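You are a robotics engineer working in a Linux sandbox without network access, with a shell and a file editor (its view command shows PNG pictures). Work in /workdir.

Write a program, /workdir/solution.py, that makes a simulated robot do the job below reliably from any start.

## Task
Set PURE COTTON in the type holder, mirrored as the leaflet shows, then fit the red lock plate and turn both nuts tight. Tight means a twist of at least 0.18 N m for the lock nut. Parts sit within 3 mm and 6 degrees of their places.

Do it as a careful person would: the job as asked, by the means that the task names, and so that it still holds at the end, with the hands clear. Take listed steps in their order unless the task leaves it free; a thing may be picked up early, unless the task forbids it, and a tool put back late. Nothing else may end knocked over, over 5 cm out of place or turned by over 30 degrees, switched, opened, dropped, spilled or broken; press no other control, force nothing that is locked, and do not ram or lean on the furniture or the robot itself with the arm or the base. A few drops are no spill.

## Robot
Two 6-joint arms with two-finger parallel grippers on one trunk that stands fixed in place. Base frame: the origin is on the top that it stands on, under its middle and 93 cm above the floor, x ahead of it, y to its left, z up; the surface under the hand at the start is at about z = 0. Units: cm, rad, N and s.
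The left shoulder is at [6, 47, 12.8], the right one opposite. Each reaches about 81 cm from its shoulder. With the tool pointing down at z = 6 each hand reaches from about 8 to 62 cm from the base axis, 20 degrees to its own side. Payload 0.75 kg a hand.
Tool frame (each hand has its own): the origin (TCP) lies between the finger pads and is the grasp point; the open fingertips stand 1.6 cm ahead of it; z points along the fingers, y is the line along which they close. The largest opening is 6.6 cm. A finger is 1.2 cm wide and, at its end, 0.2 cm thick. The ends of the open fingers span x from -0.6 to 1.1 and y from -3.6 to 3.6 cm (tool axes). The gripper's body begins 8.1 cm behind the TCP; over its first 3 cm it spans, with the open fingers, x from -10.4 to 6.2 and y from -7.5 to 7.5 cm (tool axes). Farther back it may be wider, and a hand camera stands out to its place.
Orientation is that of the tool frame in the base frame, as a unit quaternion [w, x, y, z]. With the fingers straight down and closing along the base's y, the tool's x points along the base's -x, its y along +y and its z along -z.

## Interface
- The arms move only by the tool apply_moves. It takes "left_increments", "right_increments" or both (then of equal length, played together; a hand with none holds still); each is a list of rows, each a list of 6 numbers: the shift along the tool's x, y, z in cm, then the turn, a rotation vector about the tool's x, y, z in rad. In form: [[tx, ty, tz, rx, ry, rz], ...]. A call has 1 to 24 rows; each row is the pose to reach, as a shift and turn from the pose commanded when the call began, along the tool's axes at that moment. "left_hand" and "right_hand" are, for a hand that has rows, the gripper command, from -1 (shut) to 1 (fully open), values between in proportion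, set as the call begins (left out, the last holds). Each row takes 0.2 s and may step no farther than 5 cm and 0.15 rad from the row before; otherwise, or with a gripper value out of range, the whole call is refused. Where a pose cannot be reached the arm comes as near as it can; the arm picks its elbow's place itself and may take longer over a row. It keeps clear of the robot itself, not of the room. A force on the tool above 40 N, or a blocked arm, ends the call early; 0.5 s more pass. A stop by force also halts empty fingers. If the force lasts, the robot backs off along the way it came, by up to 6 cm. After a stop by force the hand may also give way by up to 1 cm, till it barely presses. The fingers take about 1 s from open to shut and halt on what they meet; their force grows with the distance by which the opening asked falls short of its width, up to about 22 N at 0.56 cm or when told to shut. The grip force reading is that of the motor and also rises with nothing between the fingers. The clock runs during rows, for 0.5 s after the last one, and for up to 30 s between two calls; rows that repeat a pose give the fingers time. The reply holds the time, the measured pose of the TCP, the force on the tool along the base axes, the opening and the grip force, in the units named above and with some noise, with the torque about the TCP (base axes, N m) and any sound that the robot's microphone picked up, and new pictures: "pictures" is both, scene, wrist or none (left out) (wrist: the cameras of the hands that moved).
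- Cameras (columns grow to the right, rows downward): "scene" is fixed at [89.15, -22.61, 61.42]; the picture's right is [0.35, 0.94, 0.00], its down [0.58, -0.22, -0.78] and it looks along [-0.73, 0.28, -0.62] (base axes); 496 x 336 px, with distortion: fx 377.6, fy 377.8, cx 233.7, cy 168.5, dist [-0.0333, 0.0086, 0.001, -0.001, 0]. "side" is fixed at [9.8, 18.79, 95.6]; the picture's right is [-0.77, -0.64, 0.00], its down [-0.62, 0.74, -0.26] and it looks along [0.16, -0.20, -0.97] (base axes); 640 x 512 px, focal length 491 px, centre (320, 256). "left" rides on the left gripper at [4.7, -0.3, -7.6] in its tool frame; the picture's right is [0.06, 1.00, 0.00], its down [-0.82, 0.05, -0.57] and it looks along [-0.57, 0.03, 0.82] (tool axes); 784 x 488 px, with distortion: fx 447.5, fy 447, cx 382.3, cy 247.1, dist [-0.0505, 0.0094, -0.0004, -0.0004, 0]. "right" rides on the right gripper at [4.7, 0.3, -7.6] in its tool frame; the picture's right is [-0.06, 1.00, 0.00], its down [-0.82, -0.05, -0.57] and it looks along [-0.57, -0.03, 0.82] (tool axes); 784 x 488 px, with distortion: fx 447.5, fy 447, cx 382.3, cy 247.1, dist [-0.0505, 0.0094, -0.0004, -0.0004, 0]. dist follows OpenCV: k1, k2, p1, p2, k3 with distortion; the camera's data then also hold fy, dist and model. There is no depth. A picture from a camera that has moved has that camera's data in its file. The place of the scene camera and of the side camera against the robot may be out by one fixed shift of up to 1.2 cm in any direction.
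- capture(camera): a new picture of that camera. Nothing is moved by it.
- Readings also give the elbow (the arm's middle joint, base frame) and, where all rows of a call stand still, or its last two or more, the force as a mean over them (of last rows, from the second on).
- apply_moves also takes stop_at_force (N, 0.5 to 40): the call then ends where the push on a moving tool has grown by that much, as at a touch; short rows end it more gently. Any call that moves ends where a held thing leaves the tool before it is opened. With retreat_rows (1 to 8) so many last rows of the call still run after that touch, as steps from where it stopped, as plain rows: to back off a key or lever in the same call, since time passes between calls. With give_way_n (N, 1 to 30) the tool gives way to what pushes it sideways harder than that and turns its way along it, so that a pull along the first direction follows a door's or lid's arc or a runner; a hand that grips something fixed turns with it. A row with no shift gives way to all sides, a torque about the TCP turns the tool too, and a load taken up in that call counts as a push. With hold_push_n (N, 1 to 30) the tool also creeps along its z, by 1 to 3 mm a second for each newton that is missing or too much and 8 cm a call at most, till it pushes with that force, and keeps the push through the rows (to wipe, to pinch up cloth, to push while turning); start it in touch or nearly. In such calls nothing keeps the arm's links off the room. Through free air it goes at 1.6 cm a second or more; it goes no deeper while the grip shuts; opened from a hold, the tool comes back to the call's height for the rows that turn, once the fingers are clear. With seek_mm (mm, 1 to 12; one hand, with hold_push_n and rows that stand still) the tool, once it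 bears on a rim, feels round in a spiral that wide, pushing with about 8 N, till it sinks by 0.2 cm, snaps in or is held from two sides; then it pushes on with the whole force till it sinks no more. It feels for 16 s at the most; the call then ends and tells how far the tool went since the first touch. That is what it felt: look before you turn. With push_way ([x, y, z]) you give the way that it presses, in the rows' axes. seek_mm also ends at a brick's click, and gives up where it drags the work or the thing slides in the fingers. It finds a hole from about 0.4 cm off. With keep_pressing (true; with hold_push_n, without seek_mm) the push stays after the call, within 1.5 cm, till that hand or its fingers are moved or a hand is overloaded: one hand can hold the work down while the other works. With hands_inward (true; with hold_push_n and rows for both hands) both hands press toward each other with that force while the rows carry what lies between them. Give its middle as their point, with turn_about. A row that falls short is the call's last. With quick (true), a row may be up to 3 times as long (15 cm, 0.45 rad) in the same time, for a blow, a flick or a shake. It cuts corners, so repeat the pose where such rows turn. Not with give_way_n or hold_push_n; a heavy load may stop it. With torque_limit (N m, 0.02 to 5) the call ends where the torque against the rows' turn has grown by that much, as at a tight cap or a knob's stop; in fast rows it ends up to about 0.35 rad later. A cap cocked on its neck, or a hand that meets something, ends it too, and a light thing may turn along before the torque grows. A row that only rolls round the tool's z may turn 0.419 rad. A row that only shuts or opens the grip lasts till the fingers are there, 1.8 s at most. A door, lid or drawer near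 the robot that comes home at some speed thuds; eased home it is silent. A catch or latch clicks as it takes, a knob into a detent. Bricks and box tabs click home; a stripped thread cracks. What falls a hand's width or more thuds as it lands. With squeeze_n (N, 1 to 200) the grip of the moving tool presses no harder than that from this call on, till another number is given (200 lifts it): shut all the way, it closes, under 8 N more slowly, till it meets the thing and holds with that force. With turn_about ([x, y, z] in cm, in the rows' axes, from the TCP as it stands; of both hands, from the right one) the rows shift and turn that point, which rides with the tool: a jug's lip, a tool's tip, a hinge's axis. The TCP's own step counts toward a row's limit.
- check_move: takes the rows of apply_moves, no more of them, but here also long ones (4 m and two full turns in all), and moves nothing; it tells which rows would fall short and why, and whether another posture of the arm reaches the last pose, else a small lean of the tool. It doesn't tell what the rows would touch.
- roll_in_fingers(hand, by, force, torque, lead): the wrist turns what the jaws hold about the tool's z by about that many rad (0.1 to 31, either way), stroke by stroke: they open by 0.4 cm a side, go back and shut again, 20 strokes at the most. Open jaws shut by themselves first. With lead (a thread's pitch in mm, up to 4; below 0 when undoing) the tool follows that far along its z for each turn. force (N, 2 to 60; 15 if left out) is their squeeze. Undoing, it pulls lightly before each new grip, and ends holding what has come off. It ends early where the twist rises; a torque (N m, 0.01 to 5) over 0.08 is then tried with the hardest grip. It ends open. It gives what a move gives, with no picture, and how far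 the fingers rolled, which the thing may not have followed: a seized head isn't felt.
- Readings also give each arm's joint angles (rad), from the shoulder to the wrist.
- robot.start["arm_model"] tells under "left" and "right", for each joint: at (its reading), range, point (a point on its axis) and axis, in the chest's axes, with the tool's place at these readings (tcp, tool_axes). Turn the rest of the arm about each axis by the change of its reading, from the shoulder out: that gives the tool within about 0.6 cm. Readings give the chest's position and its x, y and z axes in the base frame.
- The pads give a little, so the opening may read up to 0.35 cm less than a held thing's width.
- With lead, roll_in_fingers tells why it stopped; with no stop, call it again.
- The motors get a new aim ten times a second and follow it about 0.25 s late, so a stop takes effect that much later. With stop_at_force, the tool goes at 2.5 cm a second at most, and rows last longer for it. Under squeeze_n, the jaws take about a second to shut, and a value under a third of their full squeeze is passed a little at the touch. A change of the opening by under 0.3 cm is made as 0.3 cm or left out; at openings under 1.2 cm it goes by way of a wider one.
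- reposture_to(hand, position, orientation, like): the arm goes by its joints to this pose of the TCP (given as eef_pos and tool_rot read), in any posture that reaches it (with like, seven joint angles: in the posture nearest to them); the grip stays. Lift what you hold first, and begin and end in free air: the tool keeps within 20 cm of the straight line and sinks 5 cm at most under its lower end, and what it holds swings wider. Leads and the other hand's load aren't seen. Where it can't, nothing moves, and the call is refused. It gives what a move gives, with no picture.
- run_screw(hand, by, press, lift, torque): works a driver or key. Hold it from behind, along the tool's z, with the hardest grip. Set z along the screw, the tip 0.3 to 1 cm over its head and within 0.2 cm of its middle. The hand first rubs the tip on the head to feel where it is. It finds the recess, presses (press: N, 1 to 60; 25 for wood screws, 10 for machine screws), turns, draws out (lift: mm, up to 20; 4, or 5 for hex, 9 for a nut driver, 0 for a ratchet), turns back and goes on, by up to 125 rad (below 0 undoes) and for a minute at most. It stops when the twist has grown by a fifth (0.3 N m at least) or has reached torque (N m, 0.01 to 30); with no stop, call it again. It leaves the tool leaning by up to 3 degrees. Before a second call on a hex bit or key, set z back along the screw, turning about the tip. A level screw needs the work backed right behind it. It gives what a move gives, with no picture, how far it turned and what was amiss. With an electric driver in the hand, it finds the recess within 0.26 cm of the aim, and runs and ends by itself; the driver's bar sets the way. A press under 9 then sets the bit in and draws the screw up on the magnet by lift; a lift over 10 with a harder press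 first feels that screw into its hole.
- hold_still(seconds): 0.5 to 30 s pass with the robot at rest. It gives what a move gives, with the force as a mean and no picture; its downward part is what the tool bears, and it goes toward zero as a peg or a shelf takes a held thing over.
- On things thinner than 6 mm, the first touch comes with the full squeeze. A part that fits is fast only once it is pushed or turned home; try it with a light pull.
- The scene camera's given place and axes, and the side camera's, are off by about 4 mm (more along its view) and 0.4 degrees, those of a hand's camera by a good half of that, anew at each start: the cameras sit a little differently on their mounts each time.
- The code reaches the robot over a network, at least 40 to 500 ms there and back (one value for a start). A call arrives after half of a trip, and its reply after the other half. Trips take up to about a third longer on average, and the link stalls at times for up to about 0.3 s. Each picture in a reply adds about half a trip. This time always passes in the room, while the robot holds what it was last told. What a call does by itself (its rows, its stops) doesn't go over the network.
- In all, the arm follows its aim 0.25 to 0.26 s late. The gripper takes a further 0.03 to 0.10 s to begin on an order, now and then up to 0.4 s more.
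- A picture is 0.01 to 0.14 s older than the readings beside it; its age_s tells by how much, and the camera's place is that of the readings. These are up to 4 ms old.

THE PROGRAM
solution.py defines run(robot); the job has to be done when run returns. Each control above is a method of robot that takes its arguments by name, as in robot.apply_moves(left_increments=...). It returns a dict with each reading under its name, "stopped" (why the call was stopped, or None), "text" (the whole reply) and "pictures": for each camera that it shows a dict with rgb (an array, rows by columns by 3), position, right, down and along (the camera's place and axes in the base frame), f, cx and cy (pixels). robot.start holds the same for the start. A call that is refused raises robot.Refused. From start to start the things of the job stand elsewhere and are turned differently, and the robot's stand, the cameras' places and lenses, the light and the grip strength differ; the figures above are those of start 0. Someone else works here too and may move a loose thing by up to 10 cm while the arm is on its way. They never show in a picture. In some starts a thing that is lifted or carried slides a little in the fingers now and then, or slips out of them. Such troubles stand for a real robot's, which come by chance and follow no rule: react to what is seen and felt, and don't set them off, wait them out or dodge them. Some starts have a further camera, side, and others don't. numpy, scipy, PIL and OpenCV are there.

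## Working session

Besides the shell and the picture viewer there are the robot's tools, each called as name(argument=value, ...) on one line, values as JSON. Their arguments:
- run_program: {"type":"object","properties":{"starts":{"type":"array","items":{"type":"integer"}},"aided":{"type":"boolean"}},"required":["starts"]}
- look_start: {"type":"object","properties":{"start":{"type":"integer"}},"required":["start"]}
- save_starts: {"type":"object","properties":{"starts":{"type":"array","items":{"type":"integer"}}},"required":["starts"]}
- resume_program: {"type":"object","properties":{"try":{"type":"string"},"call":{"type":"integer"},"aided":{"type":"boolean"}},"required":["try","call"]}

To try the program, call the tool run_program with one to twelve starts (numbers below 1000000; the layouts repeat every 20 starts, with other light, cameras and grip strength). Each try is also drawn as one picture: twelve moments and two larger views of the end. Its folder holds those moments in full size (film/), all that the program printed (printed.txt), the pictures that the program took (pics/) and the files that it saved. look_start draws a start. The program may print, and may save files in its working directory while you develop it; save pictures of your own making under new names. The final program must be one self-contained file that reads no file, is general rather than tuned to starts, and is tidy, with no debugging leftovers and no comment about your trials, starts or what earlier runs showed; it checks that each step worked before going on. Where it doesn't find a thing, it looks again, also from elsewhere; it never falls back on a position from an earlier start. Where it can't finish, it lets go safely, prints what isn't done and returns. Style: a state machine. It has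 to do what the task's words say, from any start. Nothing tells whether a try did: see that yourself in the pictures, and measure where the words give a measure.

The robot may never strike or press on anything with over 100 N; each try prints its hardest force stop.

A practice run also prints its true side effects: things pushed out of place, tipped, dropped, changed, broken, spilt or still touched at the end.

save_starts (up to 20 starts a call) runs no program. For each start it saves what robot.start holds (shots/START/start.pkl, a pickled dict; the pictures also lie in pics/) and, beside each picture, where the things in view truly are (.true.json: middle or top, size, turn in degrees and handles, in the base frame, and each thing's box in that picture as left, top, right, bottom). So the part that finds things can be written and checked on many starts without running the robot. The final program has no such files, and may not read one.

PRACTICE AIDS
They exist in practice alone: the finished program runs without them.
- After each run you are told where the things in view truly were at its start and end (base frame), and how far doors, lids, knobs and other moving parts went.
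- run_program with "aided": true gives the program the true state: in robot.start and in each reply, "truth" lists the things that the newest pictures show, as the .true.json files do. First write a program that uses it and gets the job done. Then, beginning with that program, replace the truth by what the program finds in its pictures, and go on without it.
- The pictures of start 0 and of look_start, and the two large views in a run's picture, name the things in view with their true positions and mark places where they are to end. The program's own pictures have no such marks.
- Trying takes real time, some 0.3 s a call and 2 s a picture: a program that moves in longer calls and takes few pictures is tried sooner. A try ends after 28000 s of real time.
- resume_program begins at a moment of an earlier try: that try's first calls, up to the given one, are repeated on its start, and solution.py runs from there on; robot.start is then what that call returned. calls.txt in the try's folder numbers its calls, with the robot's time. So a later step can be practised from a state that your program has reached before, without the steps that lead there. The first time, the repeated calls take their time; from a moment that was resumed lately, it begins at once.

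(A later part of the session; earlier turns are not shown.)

```bash
cd /workdir; cat src/b_shapes.py src/c_vision.py
```

```text
# ---------------------------------------------------------------- the parts and the hand

class Shape:
    """Edge points with their directions, solid boxes that hide them, and upright round posts."""

    def __init__(self, lines=(), boxes=(), rings=(), posts=(), cover=None, spacing=0.25):
        self.boxes, self.posts = list(boxes), list(posts)
        self.cover = self.boxes if cover is None else cover
        points, tangents = [np.zeros((0, 3))], [np.zeros((0, 3))]
        for a, b in lines:
            a, b = np.array(a, float), np.array(b, float)
            count = max(1, int(round(norm(b - a) / spacing)))
            points.append(a + np.outer((np.arange(count) + 0.7) / (count + 0.4), b - a))
            tangents.append(np.tile(unit(b - a), (count, 1)))
        for centre, radius, count in rings:
            angles = np.arange(count) * 2 * np.pi / count
            points.append(centre + radius * np.c_[np.cos(angles), np.sin(angles), 0 * angles])
            tangents.append(np.c_[-np.sin(angles), np.cos(angles), 0 * angles])
        self.points, self.tangents = np.vstack(points), np.vstack(tangents)

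    def outline(self, eye):
        points, tangents = [self.points], [self.tangents]
        for x, y, radius, low, high in self.posts:
            to_eye = (eye - (x, y, 0)) * (1, 1, 0)
            if norm(to_eye) > 1.3 * radius:
                angle = np.arccos(radius / norm(to_eye))
                for side in (-1, 1):
                    foot = (x, y, 0) + rot(Z * side * angle) @ unit(to_eye) * radius
                    points.append(foot + np.outer(np.linspace(low, high, 6), Z))
                    tangents.append(np.tile(Z, (6, 1)))
        return np.vstack(points), np.vstack(tangents)


def box_lines(low, high):
    points = corners(low, high)
    return [(a, b) for a, b in itertools.combinations(points, 2) if (a != b).sum() == 1]


def holder_shape(whole, wall=1.96, wall_back=-8.8, outer=4.49):
    """The holder with all its edges, or only with the crosswise ones, which tell its ends apart."""
    length, width = HOLDER_SIZE / 2
    lines = [((x, -outer, wall), (x, outer, wall)) for x in (wall_back, WALL_X)]
    lines += [((RAIL_END, -1.06, z), (RAIL_END, 1.06, z)) for z in (FLOOR, RAIL)]
    boxes = [((-length, -width, 0), (length, width, FLOOR)), ((wall_back, -outer, 0), (WALL_X, outer, wall)),
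             ((WALL_X, -1.06, 0), (RAIL_END, 1.06, RAIL)),
             ((WALL_X, 3.45, 0), (RAIL_END, outer, RAIL)), ((WALL_X, -outer, 0), (RAIL_END, -3.45, RAIL))]
    for s in (1, -1):
        lines += [((s * length, -width, z), (s * length, width, z)) for z in (0, FLOOR)]
        lines += [((-length, s * width, z), (length, s * width, z)) for z in (0, FLOOR)]
        lines += [((WALL_X, s * y, z), (RAIL_END, s * y, z))
                  for y, z in ((outer, RAIL), (3.455, RAIL), (1.06, RAIL), (3.41, FLOOR), (1.1, FLOOR))]
        lines += [((RAIL_END, s * y, FLOOR), (RAIL_END, s * y, RAIL)) for y in (3.45, 1.06)]
        lines += [((RAIL_END, s * 3.45, z), (RAIL_END, s * outer, z)) for z in (FLOOR, RAIL)]
        lines += [((WALL_X, s * 1.1, FLOOR), (WALL_X, s * 3.41, FLOOR))]
    lines = [(a, b) for a, b in lines if whole or a[0] == b[0]]
    return Shape(lines, boxes, posts=[(STUD_X, s * STUD_Y, 0.285, FLOOR + 0.5, 2.9) for s in (1, -1)], spacing=0.35)


def arc(x, y, half_width, half_height, first, last):
    angles = np.linspace(first, last, 25) * DEG
    return list(zip(x + half_width * np.cos(angles), y + half_height * np.sin(angles)))


def glyph_picture(strokes, per_cm):
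    """A type's face, 3 cm square with y running down the rows: 1 on the raised strokes, 0 elsewhere."""
    picture = np.zeros((300, 300), np.uint8)
    for line in strokes:
        line = np.array(line, float)
        side = unit(np.gradient(line, axis=0))[:, ::-1] * (0.145, -0.145)
        for quad in np.stack([line[:-1] + side[:-1], line[1:] + side[1:], line[1:] - side[1:], line[:-1] - side[:-1]], 1):
            cv2.fillConvexPoly(picture, np.int32(np.round(quad * 1600 + 149.5 * 16)), 1, cv2.LINE_8, 4)
    picture[:60] = picture[240:] = 0
    return cv2.resize(picture.astype(np.float32), (3 * per_cm,) * 2, interpolation=cv2.INTER_AREA)


class Kind:
    """What is known about one sort of part. Its frame lies in the middle of its foot.

    It looks the same after a turn by `period`, and nearly so after one by any of `alike` degrees. The
    fingers may close along any of `closings`, but only along the first `fitting` of them to put it in its
    place; their tips go `depth` beyond its middle.
    """

    def __init__(self, name, size, shape, hull, closings, fitting=1, depth=0., period=2 * np.pi, alike=()):
        self.name, self.size, self.shape, self.hull = name, np.array(size), shape, hull
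        self.closings, self.fitting, self.depth, self.period = closings, fitting, depth, period
        self.middle = self.size * (0, 0, 0.5)
        self.turns = [pose(rot(Z * angle)) for angle in np.arange(0, 2 * np.pi - 0.01, period)]
        self.alike = [pose(rot(Z * angle * DEG)) for angle in alike]


def block_kind(size):
    """A type whose face has not been seen."""
    low, high = np.multiply(size, (-0.5, -0.5, 0)), np.multiply(size, (0.5, 0.5, 1))
    return Kind('type', size, Shape(box_lines(low, high), [(low, high)], spacing=0.2), corners(low, high), [X, Y, Z], 0)


def type_kind(name, width, strokes, period=2 * np.pi, alike=()):
    low, high = (-width / 2, -TYPE_BODY / 2, 0), (width / 2, TYPE_BODY / 2, TYPE_SHOULDER)
    lines, hull = box_lines(low, high), [corners(low, high)]
    for contour in cv2.findContours(glyph_picture(strokes, 100).astype(np.uint8), cv2.RETR_LIST, cv2.CHAIN_APPROX_NONE)[0]:
        points = (cv2.approxPolyDP(contour, 1.5, True)[:, 0] - 149.5) / 100
        points = np.c_[points, np.full(len(points), TYPE_HEIGHT)]
        lines += [(a, b) for a, b in zip(points, np.roll(points, 1, 0)) if norm(a - b) > 0.1]
        hull.append(points)
    shape = Shape(lines, [(low, high)], spacing=0.2)
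    kind = Kind(name, (width, TYPE_BODY, TYPE_HEIGHT), shape, np.vstack(hull), [Y, X, Z], period=period, alike=alike)
    kind.glyph = glyph_picture(strokes, 40)
    return kind


def plate_kind(half_width=2.45, half_length=4.5, height=0.9, pad=2.75):
    box = (-half_width, -half_length, 0), (half_width, half_length, height)
    lines = box_lines(*box) + [((-pad, s * 1.25, 0.85), (-pad, s * 3.25, 0.85)) for s in (1, -1)]
    holes = [((PLATE_HOLE_X, s * STUD_Y, height), 0.36, 16) for s in (1, -1)]
    size = 2 * half_width, 2 * half_length, height
    return Kind('lock plate', size, Shape(lines, [box], holes), corners(*box), [X], depth=0.1, alike=[180])


def nut_kind(collar, radius=1.24, height=1.3, collar_height=0.33):
    """A knurled nut that stands on a narrower collar."""
    body, foot = ([((-x, -y, low), (x, y, height)) for x, y in arc(0, 0, r - 0.04, r - 0.04, 0, 90)[2::4]]
                  for r, low in ((radius, collar_height), (collar, 0)))
    rings = [(Z * z, r, count) for z, r, count in ((height, 0.37, 16), (height, radius - 0.03, 40), (collar_height, radius, 40),
                                                   (collar_height - 0.02, collar, 28), (0, collar, 28), (0, 0.37, 16))]
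    shape = Shape([], body + foot[1::3], rings, [(0, 0, radius, collar_height + 0.1, height - 0.25)], body)
    hull = np.array([(x, y, z) for r, z in ((collar, 0), (radius, collar_height), (radius, height - 0.04)) for x, y in arc(0, 0, r, r, 0, 360)])
    closings = [rot(Z * angle * DEG) @ X for angle in range(0, 180, 20)]
    return Kind('lock nut', (2.5, 2.5, height), shape, hull, closings, len(closings), 0.25, 30 * DEG)


MAT_TOP, MAT_SIZE = 1.12, np.array([33., 46.])
TYPE_BODY, TYPE_SHOULDER, TYPE_HEIGHT, PLATE_HOLE_X, COLLAR_RADIUS = 2.2, 2.12, 2.3, 0.9, 0.89

# The holder's x runs from its end wall to its studs; heights count from its underside.
FLOOR, RAIL, WALL_X, RAIL_END, ROW_Y = 1.0, 1.9, -8.0, 3.32, 2.257
STUD_X, STUD_Y, STUD_TOP = 7.16, 2.81, 3.1
HOLDER_SIZE = np.array([17.76, 9.2])
HOLDER, HOLDER_ENDS = holder_shape(True), holder_shape(False)
PLATE, NUT, BLOCK = plate_kind(), nut_kind(COLLAR_RADIUS), block_kind((2.05, 2.05, 2.15))
NUT_COLLAR = Shape(rings=[(0 * Z, COLLAR_RADIUS, 28)])

# The mirrored glyphs, as the middle lines of their strokes.
TYPES = {kind.name: kind for kind in [
    type_kind('diamond', 2.1, [[(-0.355 + d, 0.36 + d), (0.355 + d, -0.36 + d)] for d in (-0.255, -0.085, 0.085, 0.255)], np.pi, [90]),
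    type_kind('E', 1.6, [[(0.5, -0.9), (0.5, 0.9)], [(-0.65, 0.75), (0.5, 0.75)], [(-0.52, 0), (0.5, 0)],
                         [(-0.65, -0.75), (0.5, -0.75)]]),
    type_kind('R', 1.8, [[(0.6, -0.9), (0.6, 0.9)], [(0.6, 0.75)] + arc(-0.22, 0.365, 0.385, 0.385, 90, 270) + [(0.6, -0.02)],
                         [(0.03, -0.05), (-0.68, -1.0)]]),
    type_kind('U', 2.0, [[(-0.69, 0.9)] + arc(0, -0.15, 0.69, 0.6, 180, 360) + [(0.69, 0.9)]]),
    type_kind('P', 1.7, [[(0.55, -0.9), (0.55, 0.9)], [(0.55, 0.75)] + arc(-0.13, 0.33, 0.42, 0.42, 90, 270) + [(0.55, -0.09)]]),
    type_kind('N', 1.9, [[(-0.65, -0.9), (-0.65, 0.9)], [(0.65, -0.9), (0.65, 0.9)], [(-0.63, -0.87), (0.63, 0.87)]], np.pi),
    type_kind('O', 2.0, [arc(0, 0, 0.73, 0.75, -10, 190), arc(0, 0, 0.73, 0.75, 170, 370)], np.pi, range(15, 180, 15)),
    type_kind('T', 1.7, [[(-0.7, 0.75), (0.7, 0.75)], [(0, -0.9), (0, 0.75)]]),
    type_kind('C', 1.8, [arc(-0.06, 0, 0.69, 0.75, -135, 135)])]}

# Each row from the holder's end wall toward the studs, and the side of the holder that it is on.
ROWS = [(['diamond', 'E', 'R', 'U', 'P', 'diamond'], 1), (list('NOTTOC'), -1)]

# In the tool frame. A finger's y is counted outward from its pad.
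TIP = np.array([0.3, 0, 1.62])
CAMERA_MOUNT = {'left': twist_to_pose([4.7, -0.3, -7.6, -0.4902, -0.4608, 1.4595]),
                'right': twist_to_pose([4.7, 0.3, -7.6, -0.4685, -0.4977, 1.5744])}
FINGER_EDGES = np.array([[(0.88, 0.31, 1.38), (1.42, 1.43, -1.3)], [(0.55, 0, 1.63), (-0.05, 0, 1.57)],
                         [(-0.34, 0.04, 1.05), (-2.12, 0.52, -4)]])
FINGER_SOLIDS = [np.array([(0.85, 0, 1.65), (0.85, 0.25, 1.6), (-0.22, 0, 1.6), (1.88, 2.35, -3.5), (1.9, 0.25, -3.5),
                           (-2.3, 0.55, -4.6), (-2.3, 3, -4.6), (1.5, 0.4, -5.5)]),
                 corners((0, 0.7, -6), (2.2, 3.7, -4.05))]
# Points on the fingers, and on the side of the hand's body that faces the work.
FINGER_POINTS = np.array([np.add(tip, t * np.subtract(root, tip)) for t in (0, 0.1, 0.22, 0.4, 0.6, 0.8, 1) for tip, root in [
    ((0.85, 0, 1.62), (1.9, 0.25, -3.5)), ((0.85, 0.25, 1.62), (1.9, 2.35, -3.5)),
    ((-0.25, 0, 1.62), (-2.1, 0.5, -3.5)), ((-0.25, 0.25, 1.62), (-2.1, 2.5, -3.5))]])
BODY_POINTS = np.vstack([grid((-2.2, 0, 2.2), (-5.5, -2.8, 2.8, 5.5), [-4.2]), grid((-2, 2), np.linspace(-7.5, 7.5, 7), [-7.1]),
                         grid((4.4, 6.4), (-1.5, 1.5), [-7]), grid((-10.4,), (-2.5, 0, 2.5), (-9.5, -13)),
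                         grid((-7.6,), (-2.5, 0, 2.5), [-8.7]), grid((-4.8,), (-2.5, 0, 2.5), [-7.9]),
                         grid((-4, 4), (-4, 4), (-12, -20))])


def from_trunk(points):
    """How far points are from the middle of the trunk, a pole that leans back, or from the space behind it."""
    x, y, z = np.moveaxis(points, -1, 0)
    return np.hypot(np.maximum(0.94 * x + 0.35 * z - 3.15, 0), y)


def on_fingers(points, gap):
    """Points of one finger as they stand on both at this opening."""
    return [(np.asarray(points) + (0, gap / 2, 0)) * (1, side, 1) for side in (1, -1)]


# ---------------------------------------------------------------- pictures and edge fitting

class View:
    """One undistorted picture. `pose` is the camera's (axes: right, down, along) in the base frame."""

    def __init__(self, picture):
        self.K = np.array([[picture['f'], 0, picture['cx']], [0, picture.get('fy', picture['f']), picture['cy']], [0, 0, 1.]])
        self.focal = np.array([self.K[0, 0], self.K[1, 1]])
        self.rgb = cv2.undistort(np.ascontiguousarray(picture['rgb']), self.K, np.array(picture.get('dist', np.zeros(5)), float))
        self.size = np.array(self.rgb.shape[1::-1])
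        u, _, vt = np.linalg.svd(np.c_[picture['right'], picture['down'], picture['along']])
        self.pose = pose(u @ vt, picture['position'])
        self.tone = np.sqrt(self.rgb.astype(np.float32) + 12)
        self.clear = np.zeros(self.rgb.shape[:2], bool)
        self.clear[4:-4, 4:-4] = True
        self._strength = None
        self.sort_colours()

    def sort_colours(self):
        """Masks of the green mat, of brass and of the red plate; the mat sets the white balance.

        `warm` also takes in brass that glints, but the table too.
        """
        r, g, b = cv2.split(cv2.GaussianBlur(self.rgb.astype(np.float32), (0, 0), 0.8) + 4)
        green = (g > 1.1 * r) & (g > 1.03 * b)
        if green.sum() > 2000:
            r, b = r * 0.72 / np.median(r[green] / g[green]), b * 0.78 / np.median(b[green] / g[green])
        self.grey = (r + g + b) / 3
        self.green = (g > 1.19 * r) & (g > 1.08 * b)
        self.red = (r > 1.9 * g) & (r > 1.9 * b)
        self.warm = (r > 1.16 * b + 2) & (r > 0.87 * g) & (g > 0.58 * r)
        self.brass = self.warm & (b < 0.77 * g - 5)

    def pixels(self, in_camera):
        return in_camera[..., :2] / np.maximum(in_camera[..., 2:], 0.3) * self.focal + self.K[:2, 2]

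    def project(self, points):
        return self.pixels(apply(inv(self.pose), points))

    def on_plane(self, pixels, z):
        rays = (np.atleast_2d(pixels) - self.K[:2, 2]) / self.focal
        rays = np.c_[rays, np.ones(len(rays))] @ self.pose[:3, :3].T
        return self.pose[:3, 3] + rays * ((z - self.pose[2, 3]) / np.minimum(rays[:, 2:], -1e-3))

    def ground(self, z):
        """For each pixel, the point that it shows on the level z."""
        pixels = np.stack(np.meshgrid(*map(np.arange, self.size)), -1)
        return self.on_plane(pixels.reshape(-1, 2), z).reshape(*self.clear.shape, 3)

    def sample(self, image, pixels):
        grid = np.asarray(pixels, np.float32).reshape(-1, pixels.shape[-2], 2)
        out = cv2.remap(image, grid, None, cv2.INTER_LINEAR, borderMode=cv2.BORDER_REPLICATE)
        return out.reshape(pixels.shape[:-1] + image.shape[2:])

    def sees(self, pixels):
        at = np.clip(np.round(pixels), 0, self.size - 1).astype(int)
        return self.clear[at[..., 1], at[..., 0]]

    def scale(self, point):
        """Pixels per cm at a point."""
        return self.focal[0] / max(apply(inv(self.pose), point)[2], 1)

    def shadow(self, points, margin=0):
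        """The part of the picture that a convex thing with these corners fills, widened by some pixels."""
        mask = np.zeros(self.clear.shape, np.uint8)
        hull = cv2.convexHull(np.round(np.clip(self.project(points), -5000, 5000)).astype(np.int32))
        cv2.fillConvexPoly(mask, hull, 1)
        if margin >= 1:
            cv2.polylines(mask, [hull], True, 1, 2 * int(margin))
        return mask > 0

    def rectify(self, image, T, xs, ys):
        """The image as it lies on the xy plane of T (rows go with y), and where that plane is in sight."""
        pixels = self.project(apply(T, np.stack(np.meshgrid(xs, ys, [0.]), -1)[:, :, 0]))
        return self.sample(image.astype(np.float32), pixels), self.sees(pixels)

    def edge_maps(self):
        """Half-size maps of how much like an edge each spot is, for eight directions of the edge's normal."""
        if self._strength is None:
            small = cv2.pyrDown(self.tone)
            gx, gy = cv2.Sobel(small, cv2.CV_32F, 1, 0) / 8, cv2.Sobel(small, cv2.CV_32F, 0, 1) / 8
            maps = []
            for angle in np.arange(8) * np.pi / 8:
                c, s = np.float32(np.cos(angle)), np.float32(np.sin(angle))
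                g = np.maximum(norm(gx * c + gy * s) - 0.7 * norm(gy * c - gx * s), 0)
                maps.append(cv2.GaussianBlur(cv2.dilate(g / (g + 0.35), np.ones((2, 2))), (0, 0), 1.2))
            self._strength = np.array(maps)
        return self._strength

    def find_edges(self, pixels, normals, reach):
        """Offset along each normal to the likeliest edge within reach, and that edge's strength."""
        steps = np.arange(-reach - 1.5, reach + 1.51, 0.5)
        line = pixels[:, None] + steps[:, None] * normals[:, None]
        side = np.c_[-normals[:, 1], normals[:, 0]][:, None]
        profile = sum(self.sample(self.tone, line + k * side) for k in (-1.5, 0, 1.5)) / 3
        slope = norm(profile[:, 4:] - profile[:, :-4])
        steps = steps[3:-3]
        before, here, after = slope[:, :-2], slope[:, 1:-1], slope[:, 2:]
        peaks = here * ((here >= after) & (here > before))
        best = (np.sqrt(peaks) * np.exp(-0.5 * (steps / (0.8 * reach)) ** 2)).argmax(1)
        at = np.arange(len(best)), best
        fine = 0.25 * (before[at] - after[at]) / np.minimum(before[at] - 2 * here[at] + after[at], -1e-6)
        return steps[best] + np.clip(fine, -0.5, 0.5), peaks[at]


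class Body:
    """A shape at a pose, with how far (shift and turn along its own axes) a fit may move it.

    The pose is in the base frame, or in the camera's frame if the body is held.
    """

    def __init__(self, shape, T, spread=None, held=False):
        self.shape, self.pose, self.held = shape, T.copy(), held
        self.spread = np.maximum(np.zeros(6) if spread is None else spread, 1e-5)
        self.score, self.count, self.error = 0., 0, np.zeros(6)

    def in_camera(self, camera):
        return self.pose if self.held else inv(camera) @ self.pose


def blocked(eye, points, boxes):
    rays = points - eye
    rays = np.where(abs(rays) < 1e-9, 1e-9, rays)
    out = np.zeros(len(points), bool)
    for low, high in boxes:
        a, b = (np.add(low, 0.015) - eye) / rays, (np.subtract(high, 0.015) - eye) / rays
        out |= np.maximum(np.minimum(a, b).max(1), 0) < np.minimum(np.maximum(a, b).min(1), 1)
    return out


def visible_edges(view, camera, body, others):
    """The body's edge points that the camera can see: own coordinates, pixels and picture normals."""
    T = body.in_camera(camera)
    eye = inv(T)[:3, 3]
    points, tangents = body.shape.outline(eye)
    seen = apply(T, points)
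    pixels = view.pixels(seen)
    along = view.pixels(seen + 0.01 * tangents @ T[:3, :3].T) - pixels
    good = (seen[:, 2] > 2) & view.sees(pixels) & (norm(along) * seen[:, 2] > 0.002 * view.focal[0])
    good &= ~blocked(eye, points, body.shape.boxes)
    for other in others:
        if other is not body and good.any():
            back = inv(other.in_camera(camera))
            good[good] = ~blocked(back[:3, 3], apply(back, seen[good]), other.shape.cover)
    along = unit(along[good])
    return points[good], pixels[good], np.c_[along[:, 1], -along[:, 0]]


def fit(view, bodies, reaches=(6, 4, 3, 2), cover=(), doubt=None, start=None):
    """Move the bodies so that their edges lie on the picture's; sets each one's pose, score and error.

    With `doubt`, the covariance of the view's pose, the camera moves too, beginning at `start`.
    Returns the camera's pose and the information matrix of that pose which the picture gave.
    """
    camera = view.pose if start is None else start
    prior = np.diag(np.concatenate([np.full(6, 1e-5)] + [b.spread for b in bodies]) ** -2.)
    if doubt is not None:
        prior[:6, :6] = np.linalg.inv(doubt)
    moved = np.r_[pose_to_twist(inv(view.pose) @ camera), np.zeros(6 * len(bodies))]
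    info = np.zeros_like(prior)
    everything = list(bodies) + list(cover)
    for reach in reaches:
        matches = []
        for body in bodies:
            points, pixels, normals = visible_edges(view, camera, body, everything)
            body.count = len(points)
            offset, strength = view.find_edges(pixels, normals, reach) if len(points) else (np.zeros(0), np.zeros(0))
            weight = np.clip((strength - 0.2) / 0.5, 0, 1)
            matches.append((points, pixels + offset[:, None] * normals, normals, weight))
        for _ in range(3):
            info[:] = 0
            pull = np.zeros(len(prior))
            for k, (body, (points, targets, normals, weight)) in enumerate(zip(bodies, matches)):
                T = body.in_camera(camera)
                seen = apply(T, points)
                miss = ((view.pixels(seen) - targets) * normals).sum(1)
                slope = normals * view.focal / seen[:, 2:]
                slope = np.c_[slope, -(slope * seen[:, :2]).sum(1) / seen[:, 2]]
                own = slope @ T[:3, :3]
                J = np.c_[-slope, -np.cross(seen, slope), own, np.cross(points, own)]
                if body.held:
                    J[:, :6] = 0
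                scale = max(0.6, reach / 4)
                w = weight / (1 + (miss / scale) ** 2) / (3 * scale) ** 2
                at = np.r_[:6, 6 * k + 6:6 * k + 12]
                info[np.ix_(at, at)] += J.T @ (J * w[:, None])
                pull[at] += J.T @ (w * miss)
                body.score = float((weight * np.exp(-0.5 * (miss / 1.1) ** 2)).sum() / max(len(points), 8))
            step = -np.linalg.solve(info + prior, pull + prior @ moved)
            moved += step
            camera = camera @ twist_to_pose(step[:6])
            for k, body in enumerate(bodies):
                body.pose = body.pose @ twist_to_pose(step[6 * k + 6:6 * k + 12])
    covariance = np.linalg.inv(info + prior)
    for k, body in enumerate(bodies):
        body.error = np.sqrt(np.diag(covariance))[6 * k + 6:6 * k + 12]
    return camera, np.linalg.inv(covariance[:6, :6]) - prior[:6, :6]


def best_shifts(view, pixels, normals, reach, rolls=(0,), keep=3):
    """The rolls (about the picture's centre) and shifts that put most of these edge points on edges."""
    maps = view.edge_maps()
    steps = np.arange(-(reach // 3), reach // 3 + 1) * 3.
    grid = np.stack(np.meshgrid(steps, steps), -1).reshape(-1, 2)
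    found = []
    for roll in rolls:
        turn = rot(Z * roll)[:2, :2]
        bins = np.round((np.arctan2(normals[:, 1], normals[:, 0]) + roll) / (np.pi / 8)).astype(int) % 8
        moved = (pixels - view.K[:2, 2]) @ turn.T + view.K[:2, 2] + grid[:, None]
        at = np.clip(np.round(moved / 2), 0, np.array(maps.shape[:0:-1]) - 1).astype(int)
        score = np.where(view.sees(moved), maps[bins, at[..., 1], at[..., 0]], 0.15).mean(1)
        table = score.reshape(len(steps), -1).astype(np.float32)
        for i in np.flatnonzero(table == cv2.dilate(table, np.ones((3, 3)))):
            found.append((score[i], roll, grid[i]))
    return sorted(found, key=lambda f: -f[0])[:keep]


def camera_guesses(view, bodies, reach, rolls=(0,), keep=3, cover=()):
    """Camera poses, turned a little from the view's, under which the bodies' edges meet the picture's."""
    edges = [visible_edges(view, view.pose, body, list(bodies) + list(cover)) for body in bodies]
    pixels, normals = np.vstack([e[1] for e in edges]), np.vstack([e[2] for e in edges])
    if len(pixels) < 8:
        return [view.pose]
    every = max(1, len(pixels) // 200)
    middle = pixels.mean(0) - view.K[:2, 2]
    out = []
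    for _, roll, by in best_shifts(view, pixels[::every], normals[::every], reach, rolls, keep):
        rolled = rot(Z * roll)[:2, :2] @ middle
        turn = turn_between(unit(np.r_[rolled / view.focal, 1]), unit(np.r_[(rolled + by) / view.focal, 1]))
        out.append(view.pose @ pose((turn @ rot(Z * roll)).T))
    return out
```

```bash
cd /workdir; cat runs/047_start259/printed.txt; ls runs/047_start259; ls runs/047_start259/pics | grep png | tr '\n' ' '; wc -l runs/047_start259/calls.txt; cat dev/pp.py dev/t83.py
```

```text
the C does not sit in its place
Not done: the lock plate is not in its place.
calls.txt
film
film.png
pics
printed.txt
solution.py
000_left.png 000_right.png 000_scene.png 000_side.png 004_right.png 006_right.png 009_right.png 011_right.png 014_right.png 017_right.png 019_right.png 022_right.png 024_right.png 027_right.png 029_right.png 032_right.png 034_right.png 037_right.png 041_left.png 044_left.png 048_left.png 051_left.png 055_left.png 058_left.png 060_left.png 064_left.png 068_left.png 078_left.png 080_left.png 088_left.png 093_left.png 095_left.png 106_left.png 110_left.png 118_left.png 122_left.png 124_left.png 135_left.png 137_left.png 145_left.png 149_left.png 153_right.png 163_right.png 165_right.png 173_right.png 177_right.png 180_right.png 189_right.png 192_right.png 204_right.png 208_right.png 210_right.png 218_right.png 220_right.png 228_right.png 232_right.png 234_right.png 243_right.png 245_right.png 252_right.png 256_right.png 258_right.png 260_right.png 269_right.png 271_right.png 275_right.png 280_right.png 282_right.png 289_right.png 291_right.png 297_right.png 301_right.png 303_right.png 312_right.png 315_right.png 324_right.png 329_right.png 331_right.png 333_right.png 335_right.png 338_right.png 345_right.png 350_right.png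 352_right.png 355_right.png 357_right.png 364_right.png 370_right.png 372_right.png 379_right.png 381_right.png 388_right.png 392_right.png 394_right.png 401_right.png 403_right.png 412_right.png 416_right.png 418_right.png 420_right.png 423_left.png 434_left.png 436_left.png 444_left.png 448_left.png 460_left.png 464_left.png 466_left.png 474_left.png 477_left.png 483_left.png 487_left.png 491_right.png 494_right.png 502_right.png 509_right.png 514_right.png 520_right.png 525_right.png 530_right.png 536_right.png 541_right.png 546_right.png 551_right.png 557_right.png 564_right.png 570_right.png 578_right.png 580_right.png 584_right.png 589_right.png 591_right.png 594_right.png 597_right.png 605_right.png 611_right.png 616_right.png 621_right.png 626_right.png 634_right.png 641_right.png 647_right.png 653_right.png 656_right.png 658_right.png 660_right.png 669_right.png 671_right.png 682_right.png 686_right.png 688_right.png 690_right.png 692_right.png 695_right.png 697_right.png 699_right.png 701_right.png 703_right.png 705_right.png 707_right.png 709_right.png 713_left.png 716_left.png 718_left.png 720_left.png 722_left.png 724_left.png 726_left.png 728_left.png 732_left.png 734_left.png 736_left.png 738_left.png 740_left.png 742_left.png 744_left.png 746_left.png 748_left.png 751_right.png 753_right.png 755_right.png 757_right.png 759_right.png 761_right.png 763_right.png 765_right.png 767_right.png 770_right.png 772_right.png 774_right.png 776_right.png 778_right.png 780_right.png 784_left.png 786_left.png 788_left.png 790_left.png 792_left.png 794_left.png 796_left.png 798_left.png 800_left.png 802_left.png 804_left.png 806_left.png 809_left.png 811_left.png 813_left.png 815_left.png 817_left.png 819_left.png 822_right.png 824_right.png 826_right.png 829_right.png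 831_right.png 833_right.png 835_right.png 837_right.png 839_right.png 841_right.png 843_right.png 845_right.png 847_right.png 850_right.png 852_right.png 854_right.png 856_right.png 858_right.png 862_left.png 864_left.png 866_left.png 868_left.png 870_left.png 872_left.png 874_left.png 876_left.png 878_left.png 880_left.png 882_left.png 884_left.png 886_left.png 888_left.png 890_left.png 892_left.png 896_right.png 899_right.png 901_right.png 903_right.png 905_right.png 907_right.png 909_right.png 911_right.png 913_right.png 915_right.png 917_right.png 919_right.png 921_right.png 923_right.png 925_right.png 927_right.png 929_right.png 933_left.png 936_left.png 938_left.png 940_left.png 877 runs/047_start259/calls.txt
from lib import *
# pp.py RUN n n n : the program's own pictures
ims=[label(cv2.imread(glob.glob(f'/workdir/runs/{sys.argv[1]}/pics/{int(n):03d}_*.png')[0]),n) for n in sys.argv[2:]]
sheet(ims,2 if len(ims)<5 else 3,sc=1 if len(ims)<5 else .66)
from exp import *
import json
def pic(run,n):
    f=glob.glob(f'/workdir/runs/{run}/pics/{int(n):03d}_*.png')[0]; d=json.load(open(f[:-3]+'json')); d['rgb']=cv2.imread(f)[:,:,::-1]
    v=View(d); v.side=f.split('_')[-1][:-4]; v.clear&=cv2.erode(np.uint8(v.rgb.max(-1)>38),np.ones((7,7)))>0; return v
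if __name__=='__main__':
  ims=[]; places=list_places()
  for n in(518,520,525):
    v=pic('047_start249',n); H=flat_pose(34,1.2,MAT_TOP,-91*DEG); tool=v.pose@inv(CAMERA_MOUNT[v.side])
    best=None
    for dx in(-.4,0,.4):
      for dz in (-.3,0,.3):
        for dy in(-.3,0,.3):
          R=np.c_[tool[:3,1],np.cross(Z,tool[:3,1]),Z]; R=R if R[:,0]@H[:3,0]>0 else R*(-1,-1,1)
          b=Body(PLATE.shape,pose(R,apply(tool,TIP))@shift(dy,dx,dz-.35),[.3,.3,.3,.1,.1,.05]); fit(v,[b],(16,12,7,4,2,2))
          if best is None or b.score>best.score: best=b
    P=best; v.clear&=~v.shadow(apply(P.pose,PLATE.hull),8)
    def bodies(): return [Body(HOLDER,H)]+[Body(p.kind.shape,H@p.spot@shift(.1,0,0),p.play) for p in places[:12]]
    opts=[]
    for st in camera_guesses(v,bodies(),60,np.arange(-3,4)*2*DEG,6):
        B=bodies(); cam,info=fit(v,B,(10,7,5,3,2,2),(),np.diag([.5,.5,.5,.03,.03,.05])**2,st)
        opts.append((sum(b.score*b.count for b in B)/sum(b.count for b in B),cam,B,info))
    sc,cam,B,info=max(opts,key=lambda o:o[0]); Hs=v.pose@inv(cam)@H
    print(n,'tip',apply(tool,TIP),'plate %.2f'%P.score,'in tool',pose_to_twist(inv(tool)@P.pose)[:3],'holder %.2f'%sc,sum(b.count for b in B),pose_to_twist(inv(H)@Hs)*[1,1,1,57,57,57],'plate off',offset_from(Hs,places[12].spot,P.pose)*[1,1,1,57,57,57])
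    im=draw(v,cam,B); v.clear[:]=True; ims.append(draw(v,v.pose,[P],im,(255,255,0)))
  sheet(ims,2)
```

```bash
cd /workdir; cat runs/047_start246/printed.txt; cat runs/047_start249/printed.txt; cat build.sh; cat src/d_find.py
```

```text
the P does not sit in its place
The type is set, the plate is fitted and both nuts are tight.
pick: the O slipped out of the left hand
the lock plate does not sit in its place
Not done: the lock plate is not in its place; the lock nut is not in its place; the lock nut is not in its place.
#!/bin/sh
# build.sh            -> final solution.py ;  build.sh dev [extra.py] -> with logging hooks
cd /workdir
cat src/*.py > solution.py
if [ "$1" = dev ]; then cat dev/hooks.py $2 >> solution.py; fi
python3 -m py_compile solution.py
# ---------------------------------------------------------------- finding things in pictures

class Part:
    """A loose part. It is not `sure` while only a patch of its colour has been seen."""

    def __init__(self, kind, T, sure=True, distance=0.):
        self.kind, self.pose, self.sure, self.distance = kind, T, sure, distance

    @property
    def centre(self):
        return apply(self.pose, self.kind.middle)

    @property
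    def hull(self):
        return apply(self.pose, self.kind.hull)

    @property
    def upright(self):
        return self.sure and self.kind.fitting > 0 and tilt_of(self.pose) < 6 * DEG


GROUND = np.arange(0, 70, 0.25), np.arange(-42, 42, 0.25)
GROUND_POINTS = np.stack(np.meshgrid(*GROUND, [0.]), -1)[:, :, 0]


def beyond_mat(mat, points):
    """How far points lie outside the mat's edge; negative on the mat."""
    return box_distance(apply(inv(mat), points)[..., :2], -MAT_SIZE / 2, MAT_SIZE / 2)


def best_rectangle(evidence, size, yaws, z):
    """The rectangle on the ground with most evidence inside and least around it: (score, pose)."""
    steps = np.arange(-int(2 * norm(size)) - 6, int(2 * norm(size)) + 7) / 4
    spots = np.stack(np.meshgrid(steps, steps), -1)
    best = -1, None
    for yaw in yaws:
        outside = box_distance(spots @ rot(Z * yaw)[:2, :2], -size / 2, size / 2)
        kernel = np.clip(-4 * outside, -1, 1) * (outside < 1.5)
        score = cv2.filter2D(evidence.astype(np.float32), -1, kernel / abs(kernel).sum(), borderType=cv2.BORDER_CONSTANT)
        at = np.unravel_index(score.argmax(), score.shape)
        if score[at] > best[0]:
            best = score[at], flat_pose(*GROUND_POINTS[at][:2], z, yaw)
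    return best


def find_mat(views):
    green, seen = np.moveaxis([view.rectify(view.green, shift(0, 0, MAT_TOP), *GROUND) for view in views], 1, 0)
    share = (green * seen).sum(0) / np.maximum(seen.sum(0), 1)
    evidence = (np.minimum(3 * share, 1.5) - 0.5) * seen.any(0)
    score, mat = best_rectangle(evidence, MAT_SIZE, np.arange(-12, 13) * DEG, 0)
    return mat if score > 0.25 else None


def find_holder(view, mat):
    """The holder's rough pose, which may be half a turn out, as the grey rectangle on the mat."""
    evidence = np.where(view.green, -1., np.where(view.brass | view.red, 0.4, 1))
    evidence, seen = view.rectify(evidence, shift(0, 0, MAT_TOP + FLOOR), *GROUND)
    on_mat = np.clip(-beyond_mat(mat, GROUND_POINTS) / 2, 0, 1)
    evidence = np.where(evidence > 0, evidence * on_mat, 2 * evidence) * seen
    score, holder = best_rectangle(evidence, HOLDER_SIZE + 0.6, np.arange(0, 180, 3) * DEG, MAT_TOP)
    return holder if score > 0.3 else None


class Glyphs:
    """Every type's face in every turn, to be matched with pictures of a plane at ten pixels a cm."""
    HALF = 13

    def __init__(self):
        steps = np.arange(-self.HALF, self.HALF + 1) / 10
        spots = np.stack(np.meshgrid(steps, steps), -1)
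        self.entries = [(kind, yaw) for kind in TYPES.values() for yaw in np.arange(0, kind.period - 0.01, 7.5 * DEG)]
        masks, faces = [], []
        for kind, yaw in self.entries:
            own = spots @ rot(Z * yaw)[:2, :2]
            mask = (abs(own) < kind.size[:2] / 2 - 0.05).all(-1)
            face = cv2.remap(cv2.GaussianBlur(kind.glyph, (0, 0), 2.5), np.float32(own * 40 + 59.5), None, cv2.INTER_LINEAR)
            masks.append(mask.ravel() / np.sqrt(mask.sum()))
            faces.append(unit(((face - face[mask].mean()) * mask).ravel()))
        self.masks, self.faces = np.float32(masks).T, np.float32(faces).T

    def read(self, view, plane, half_extent):
        """Faces that lie in the plane this near to its origin, best first: (score, kind, the type's pose)."""
        xs, ys = (np.arange(-count, count + 1) / 10 for count in np.int32(np.multiply(half_extent, 10)) + self.HALF)
        grey = cv2.GaussianBlur(view.grey, (0, 0), view.scale(plane[:3, 3]) / 30)
        (grey, seen), (brass, _) = (view.rectify(image, plane, xs, ys) for image in (grey, view.warm))
        whole = cv2.erode(np.uint8(seen), cv2.getStructuringElement(cv2.MORPH_ELLIPSE, (19, 19))) > 0
        spots = np.argwhere(((cv2.blur(brass, (13, 13)) > 0.85) & whole)[self.HALF:-self.HALF, self.HALF:-self.HALF])
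        if not len(spots):
            return []
        windows = np.lib.stride_tricks.sliding_window_view(grey - grey.mean(), (2 * self.HALF + 1,) * 2)
        patches = windows[spots[:, 0], spots[:, 1]].reshape(len(spots), -1)
        contrast = patches ** 2 @ np.float32(self.masks > 0) - (patches @ self.masks) ** 2
        scores = patches @ self.faces / np.sqrt(np.maximum(contrast, 0) + 3000)
        best, found = scores.max(1), []
        while best.max() > 0.55:
            at = best.argmax()
            kind, yaw = self.entries[scores[at].argmax()]
            row, column = spots[at] + self.HALF
            found.append((best[at], kind, plane @ flat_pose(xs[column], ys[row], -TYPE_HEIGHT, yaw)))
            best[norm(spots - spots[at]) < 15] = 0
        return found


GLYPHS = Glyphs()
ON_LEVEL = np.array([0.4, 0.4, 0.1, 0.01, 0.01, 0.12])


def fitted(view, kind, T, spread=ON_LEVEL, reaches=(6, 4, 3, 2), cover=()):
    body = Body(kind.shape, T, spread)
    fit(view, [body], reaches, cover)
    return body


def fitted_any_way(view, kind, T, spread=ON_LEVEL, reaches=(6, 4, 3, 2), cover=()):
    """The best fit of a part in this pose, or turned to another in which it looks nearly the same."""
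    body = fitted(view, kind, T, spread, reaches, cover)
    return max([body] + [fitted(view, kind, body.pose @ turn, spread, reaches, cover) for turn in kind.alike], key=lambda body: body.score)


def filled(view, kind, T):
    """How much of the part's silhouette has its colour; nothing if too little of it is in sight."""
    shadow = view.shadow(apply(T, kind.hull))
    seen = shadow & view.clear
    return (view.red if kind is PLATE else view.warm)[seen].mean() if seen.sum() > 0.75 * shadow.sum() else 0


def patches_of(view, mask):
    """The connected patches of a mask."""
    mask = cv2.morphologyEx(np.uint8(mask & view.clear), cv2.MORPH_OPEN, np.ones((3, 3)))
    count, labels, stats, _ = cv2.connectedComponentsWithStats(cv2.morphologyEx(mask, cv2.MORPH_CLOSE, np.ones((5, 5))))
    return [labels == k for k in range(1, count) if stats[k, cv2.CC_STAT_AREA] > 200]


def lumps_of(view, patch):
    """The middle pixels of those parts of a patch that are wide enough to be a type or a nut."""
    solid = np.uint8(binary_fill_holes(patch))
    scale = view.scale(view.on_plane(np.argwhere(patch).mean(0)[::-1], MAT_TOP + 1)[0])
    width = cv2.GaussianBlur(cv2.distanceTransform(solid, cv2.DIST_L2, 5), (0, 0), 0.3 * scale) / scale
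    while width.max() > 0.42:
        row, column = np.unravel_index(width.argmax(), width.shape)
        yield np.array([column, row], float)
        cv2.circle(width, (int(column), int(row)), int(2.3 * scale), 0, -1)


def resting_point(view, pixel, mat, height):
    """The point that a pixel shows, taking it to be this high over the mat or the table."""
    point = view.on_plane(pixel, MAT_TOP + height)[0]
    return point if beyond_mat(mat, point) < 0 else view.on_plane(pixel, height)[0]


def find_types(view, mat, patch):
    """The types in a patch that stand on the mat."""
    footprint = view.on_plane(np.argwhere(patch)[::5, ::-1], MAT_TOP + TYPE_HEIGHT)
    low, high = footprint.min(0), footprint.max(0)
    for _, kind, T in GLYPHS.read(view, shift(*(low + high) / 2), np.clip((high - low)[:2] / 2 - 0.4, 0.2, 6)):
        if beyond_mat(mat, T[:3, 3]) < 0.8:
            body = fitted_any_way(view, kind, T, reaches=(3, 2, 2))
            if body.score > 0.5 and filled(view, kind, body.pose) > 0.85:
                yield Part(kind, body.pose)


def find_flat(view, mat, kind, patch, middle):
    """The nut or the plate if that, lying flat on the mat, is what the patch shows there."""
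    point = view.on_plane(middle, MAT_TOP + kind.middle[2])[0]
    starts = [shift(*point - kind.middle)]
    if kind is PLATE:
        (x, y), sides, angle = cv2.minAreaRect(np.float32(view.on_plane(np.argwhere(patch)[::3, ::-1], point[2])[:, :2]))
        middle, unseen = flat_pose(x, y, MAT_TOP, angle * DEG + (sides[0] > sides[1]) * np.pi / 2), kind.size[1] - max(sides)
        starts = [middle @ shift(0, share * unseen, 0) for share in (0, -0.5, 0.5)]
    spread = ON_LEVEL * (1, 1, 1, 1, 1, kind is PLATE)
    body = max((fitted_any_way(view, kind, T, spread, (10, 6, 3, 2)) for T in starts), key=lambda body: body.score)
    if body.score > (0.7 if kind is PLATE else 0.6) and filled(view, kind, body.pose) > 0.85 and beyond_mat(mat, body.pose[:3, 3]) < -0.4:
        return Part(kind, body.pose)


def uncovered(view, parts):
    """The pixels that none of these parts fills."""
    free = np.ones(view.clear.shape, bool)
    for part in parts:
        free &= ~view.shadow(part.hull, 1 + 0.22 * view.scale(part.centre))
    return free


def find_parts(view, mat, known):
    """The parts in the picture besides the known ones; what does not lie as usual comes back unsure."""
    def unsure(kind, pixel):
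        return Part(kind, shift(*resting_point(view, pixel, mat, kind.middle[2]) - kind.middle), sure=False)

    ground = apply(inv(mat), view.ground(MAT_TOP))[..., :2]
    near = (ground > -MAT_SIZE / 2 - (12, 8)).all(-1) & (ground < MAT_SIZE / 2 + (4.6, 12)).all(-1)
    brass = near & (view.brass | view.warm & (abs(ground) < MAT_SIZE / 2 - 0.9).all(-1))
    brass &= uncovered(view, [part for part in known if part.kind is not PLATE])
    found = [part for patch in patches_of(view, brass) for part in find_types(view, mat, patch)]
    for patch in patches_of(view, brass & uncovered(view, found)):
        for middle in lumps_of(view, patch):
            found.append(find_flat(view, mat, NUT, patch, middle) or unsure(BLOCK, middle))
    for patch in patches_of(view, near & view.red & uncovered(view, known)):
        middle = np.argwhere(patch).mean(0)[::-1]
        if patch.sum() > 12 * view.scale(view.on_plane(middle, MAT_TOP)[0]) ** 2:
            found.append(find_flat(view, mat, PLATE, patch, middle) or unsure(PLATE, middle))
    for part in found:
        part.distance = norm(part.centre - view.pose[:3, 3])
    return found


def apart(view, one, other):
    """How far apart two sightings are across the line of sight; a plate's middle is less certain."""
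    if (one.kind is PLATE) != (other.kind is PLATE):
        return np.inf
    return norm(view.project(one.centre) - view.project(other.centre)) / view.scale(one.centre) / (3 if one.kind is PLATE else 1)


def levelled(part, within=9 * DEG):
    """The part with the axis that is nearly upright made quite upright, if it has one."""
    axes = np.vstack([part.pose[:3, :3].T, -part.pose[:3, :3].T])
    up = axes[axes[:, 2].argmax()]
    if up[2] > np.cos(within):
        part.pose = pose(turn_between(up, Z) @ part.pose[:3, :3], part.centre) @ shift(*-part.kind.middle)
    return part


def read_block(block, views, outward):
    """The type that a block is, if a view shows its face, and whether it is clear which side that is.

    Else it stays a block, whose face is taken to be the side that was least seen to be plain.
    """
    faces, guesses, steps = [], [], np.linspace(-0.6, 0.6, 13)
    for k, sign in itertools.product(range(3), (1, -1)):
        normal, along = sign * np.eye(3)[k], np.eye(3)[k - 1]
        size = np.roll(block.kind.size, 1 - k)[[0, 2, 1]]
        plane = block.pose @ pose(np.c_[along, np.cross(normal, along), normal], block.kind.middle + normal * size[2] / 2)
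        contrasts = []
        for view in views:
            grey, seen = view.rectify(view.grey, plane, steps, steps)
            if angle_between(plane[:3, 2], view.pose[:3, 3] - plane[:3, 3]) < 74 * DEG and seen.all():
                contrasts.append(np.ptp(np.log(np.percentile(grey, (12, 88)) + 10)))
                for score, kind, T in GLYPHS.read(view, plane @ shift(0, 0, 0.08), (0.4, 0.4))[:1]:
                    askew = wrap(yaw_of(inv(plane) @ T), np.pi / 2)
                    if score > 0.68 and abs(askew) < 17 * DEG and contrasts[-1] > 0.3:
                        faces.append((score, Part(kind, T @ pose(rot(-Z * askew)))))
        unplain = min(contrasts, default=0.55 if plane[2, 2] > -0.8 else 0.42)
        likely = min(unplain, 0.7) * (1 if size[2] > 1.8 else 0.6) + 0.02 * plane[:3, 2] @ outward
        guesses.append((likely, Part(block_kind(size), plane @ shift(0, 0, -size[2]))))
    ranked = sorted(faces or guesses, key=lambda option: -option[0])
    return ranked[0][1], bool(faces) or ranked[0][0] > ranked[1][0] + 0.07


def attitudes(most_tilt, yaws):
    """Rotations that tilt a part by up to so many degrees in all directions, in each of these yaws."""
    tilts = [rot(Z * way) @ X * tilt * DEG for tilt in range(0, most_tilt + 1, 11)
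             for way in np.linspace(0, 2 * np.pi, int(33 * np.sin(tilt * DEG)) + 1, endpoint=False)]
    return [rot(tilt) @ rot(Z * yaw * DEG) for tilt in tilts for yaw in yaws]


def meeting_point(views, pixels, weights):
    """The point nearest to the lines of sight through these pixels."""
    eyes = np.array([view.pose[:3, 3] for view in views])
    rays = unit(np.array([view.on_plane(pixel, 0)[0] for view, pixel in zip(views, pixels)]) - eyes)
    across = (np.eye(3) - rays[:, :, None] * rays[:, None]) * np.reshape(weights, (-1, 1, 1))
    return np.linalg.lstsq(across.sum(0), np.einsum('nij,nj->i', across, eyes), rcond=None)[0]


def fit_in_all(views, part, rounds):
    """Move a part till it agrees with pictures from different sides; returns how well it does."""
    kind = part.kind
    for spread, reaches in [((0.25, 0.1), (7, 5, 3))] * rounds + [((0.1, 0.012), (4, 2))]:
        bodies = [fitted(view, kind, part.pose, np.repeat(spread, 3), reaches) for view in views]
        weights = [body.score ** 4 + 1e-3 for body in bodies]
        centre = meeting_point(views, [view.project(apply(body.pose, kind.middle)) for view, body in zip(views, bodies)], weights)
        turn = np.average([rotvec(body.pose[:3, :3] @ part.pose[:3, :3].T) for body in bodies], 0, weights)
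        part.pose = pose(rot(turn) @ part.pose[:3, :3], centre) @ shift(*-kind.middle)
    scores = sorted(body.score * filled(view, kind, body.pose) for view, body in zip(views, bodies))
    return np.mean(scores[len(views) > 2:])


def likely_poses(views, kind, point):
    """The attitudes and places near a point in which a part's edges best meet those of the pictures."""
    options = []
    for R in {BLOCK: attitudes(55, range(0, 90, 10)), NUT: attitudes(176, [0]), PLATE: attitudes(33, range(0, 180, 6))}[kind]:
        body = Body(kind.shape, pose(R, point) @ shift(*-kind.middle))
        edges = [visible_edges(view, view.pose, body, [])[1:] for view in views]
        if min(len(pixels) for pixels, _ in edges) > 20:
            best = [best_shifts(view, pixels[::2], normals[::2], int((1.6 if kind is PLATE else 1.1) * view.scale(point)), keep=1)[0]
                    for view, (pixels, normals) in zip(views, edges)]
            scores = np.array([score for score, _, _ in best])
            centre = meeting_point(views, [view.project(point) + by for view, (_, _, by) in zip(views, best)], scores ** 4 + 1e-4)
            options.append((scores.sum(), Part(kind, pose(R, centre) @ shift(*-kind.middle))))
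    parts = [part for _, part in sorted(options, key=lambda option: -option[0])]
    return parts[:8] + [part for part in parts[8:] if tilt_of(part.pose) < DEG][:3]


def identify(views, vague, point):
    """The part, lying in any way near a point, that pictures from different sides show best: (score, part)."""
    def best_of(parts, rounds):
        return max(((fit_in_all(views, part, rounds), part) for part in parts), key=lambda option: option[0], default=(0, None))

    options = []
    for kind in [PLATE] if vague is PLATE else [BLOCK, NUT]:
        score, part = best_of(likely_poses(views, kind, point), 2)
        if part and kind is BLOCK:
            middle = part.pose @ shift(*kind.middle)
            kinds = [block_kind(np.roll((width, 2.16, 2.16), k)) for width in (1.65, 1.85, 2.05) for k in range(3)]
            score, part = best_of([Part(kind, middle @ shift(*-kind.middle)) for kind in kinds], 2)
        elif part:
            flips = [part.pose @ pose(rot(axis * np.pi), kind.middle) @ shift(*-kind.middle) for axis in (0 * X, X, Y, Z)]
            score, part = best_of([Part(kind, T) for T in flips if kind is NUT or T[2, 2] >= 0], 1)
        options.append((score, part))
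    return max(options, key=lambda option: option[0])


def searched(view, part, spread, reach, cover):
    """The best fit of a part that may have been shifted over its level by some pixels."""
    bodies = []
    for camera in [view.pose] + camera_guesses(view, [Body(part.kind.shape, part.pose)], reach, cover=cover):
        moved = apply(view.pose @ inv(camera), part.centre)
        start = shift(*view.on_plane(view.project(moved), part.centre[2])[0] - part.centre) @ part.pose
        bodies.append(fitted(view, part.kind, start, spread, cover=cover))
    return fitted_any_way(view, part.kind, max(bodies, key=lambda body: body.score).pose, spread, cover=cover)


def searched_flat_nut(view, centre, *search):
    """The best fit of a nut that lies flat, which is upside down if the collar shows on top."""
    upright, over = (searched(view, Part(NUT, pose(rot(X * angle), centre) @ shift(*-NUT.middle)), *search) for angle in (0, np.pi))
    collar = Body(NUT_COLLAR, over.pose)
    fit(view, [collar], (2,))
    return over if collar.score > 0.65 else upright
```

```bash
cd /workdir/dev; python3 pp.py 047_start259 483 487 491 494 656 658 660 669 671; sed -n '480,496p;652,692p' ../runs/047_start259/calls.txt | cut -c1-150
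```

```text
480 930.0 s apply_moves
481 932.1 s apply_moves
482 935.8 s apply_moves
483 936.1 s capture
484 938.5 s apply_moves
485 947.2 s apply_moves
486 949.4 s apply_moves
487 953.2 s apply_moves
488 953.4 s capture
489 955.8 s apply_moves
490 963.7 s apply_moves
491 965.9 s apply_moves
492 969.6 s apply_moves
493 969.8 s capture
494 972.3 s apply_moves
495 975.6 s apply_moves
496 977.4 s apply_moves
652 1306.8 s apply_moves
653 1310.3 s apply_moves
654 1310.5 s capture
655 1316.2 s apply_moves
656 1317.1 s apply_moves
657 1317.3 s capture
658 1320.4 s apply_moves
659 1320.7 s capture
660 1323.8 s apply_moves
661 1324.0 s capture
662 1326.9 s apply_moves
663 1327.1 s capture
664 1330.5 s apply_moves
665 1330.8 s capture
666 1335.6 s apply_moves
667 1335.8 s capture
668 1338.8 s apply_moves
669 1339.0 s capture
670 1345.5 s apply_moves
671 1347.6 s apply_moves
672 1347.8 s capture
673 1353.2 s apply_moves
674 1353.4 s capture
675 1355.9 s apply_moves
676 1356.1 s capture
677 1359.5 s apply_moves
678 1359.7 s capture
679 1363.0 s apply_moves
680 1363.2 s capture
681 1366.4 s apply_moves
682 1366.7 s capture
683 1369.6 s apply_moves
684 1369.8 s capture
685 1373.0 s apply_moves
686 1373.3 s capture
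687 1376.0 s apply_moves
688 1376.4 s capture
689 1381.9 s apply_moves
690 1385.8 s apply_moves
691 1386.0 s capture
692 1389.3 s apply_moves
```

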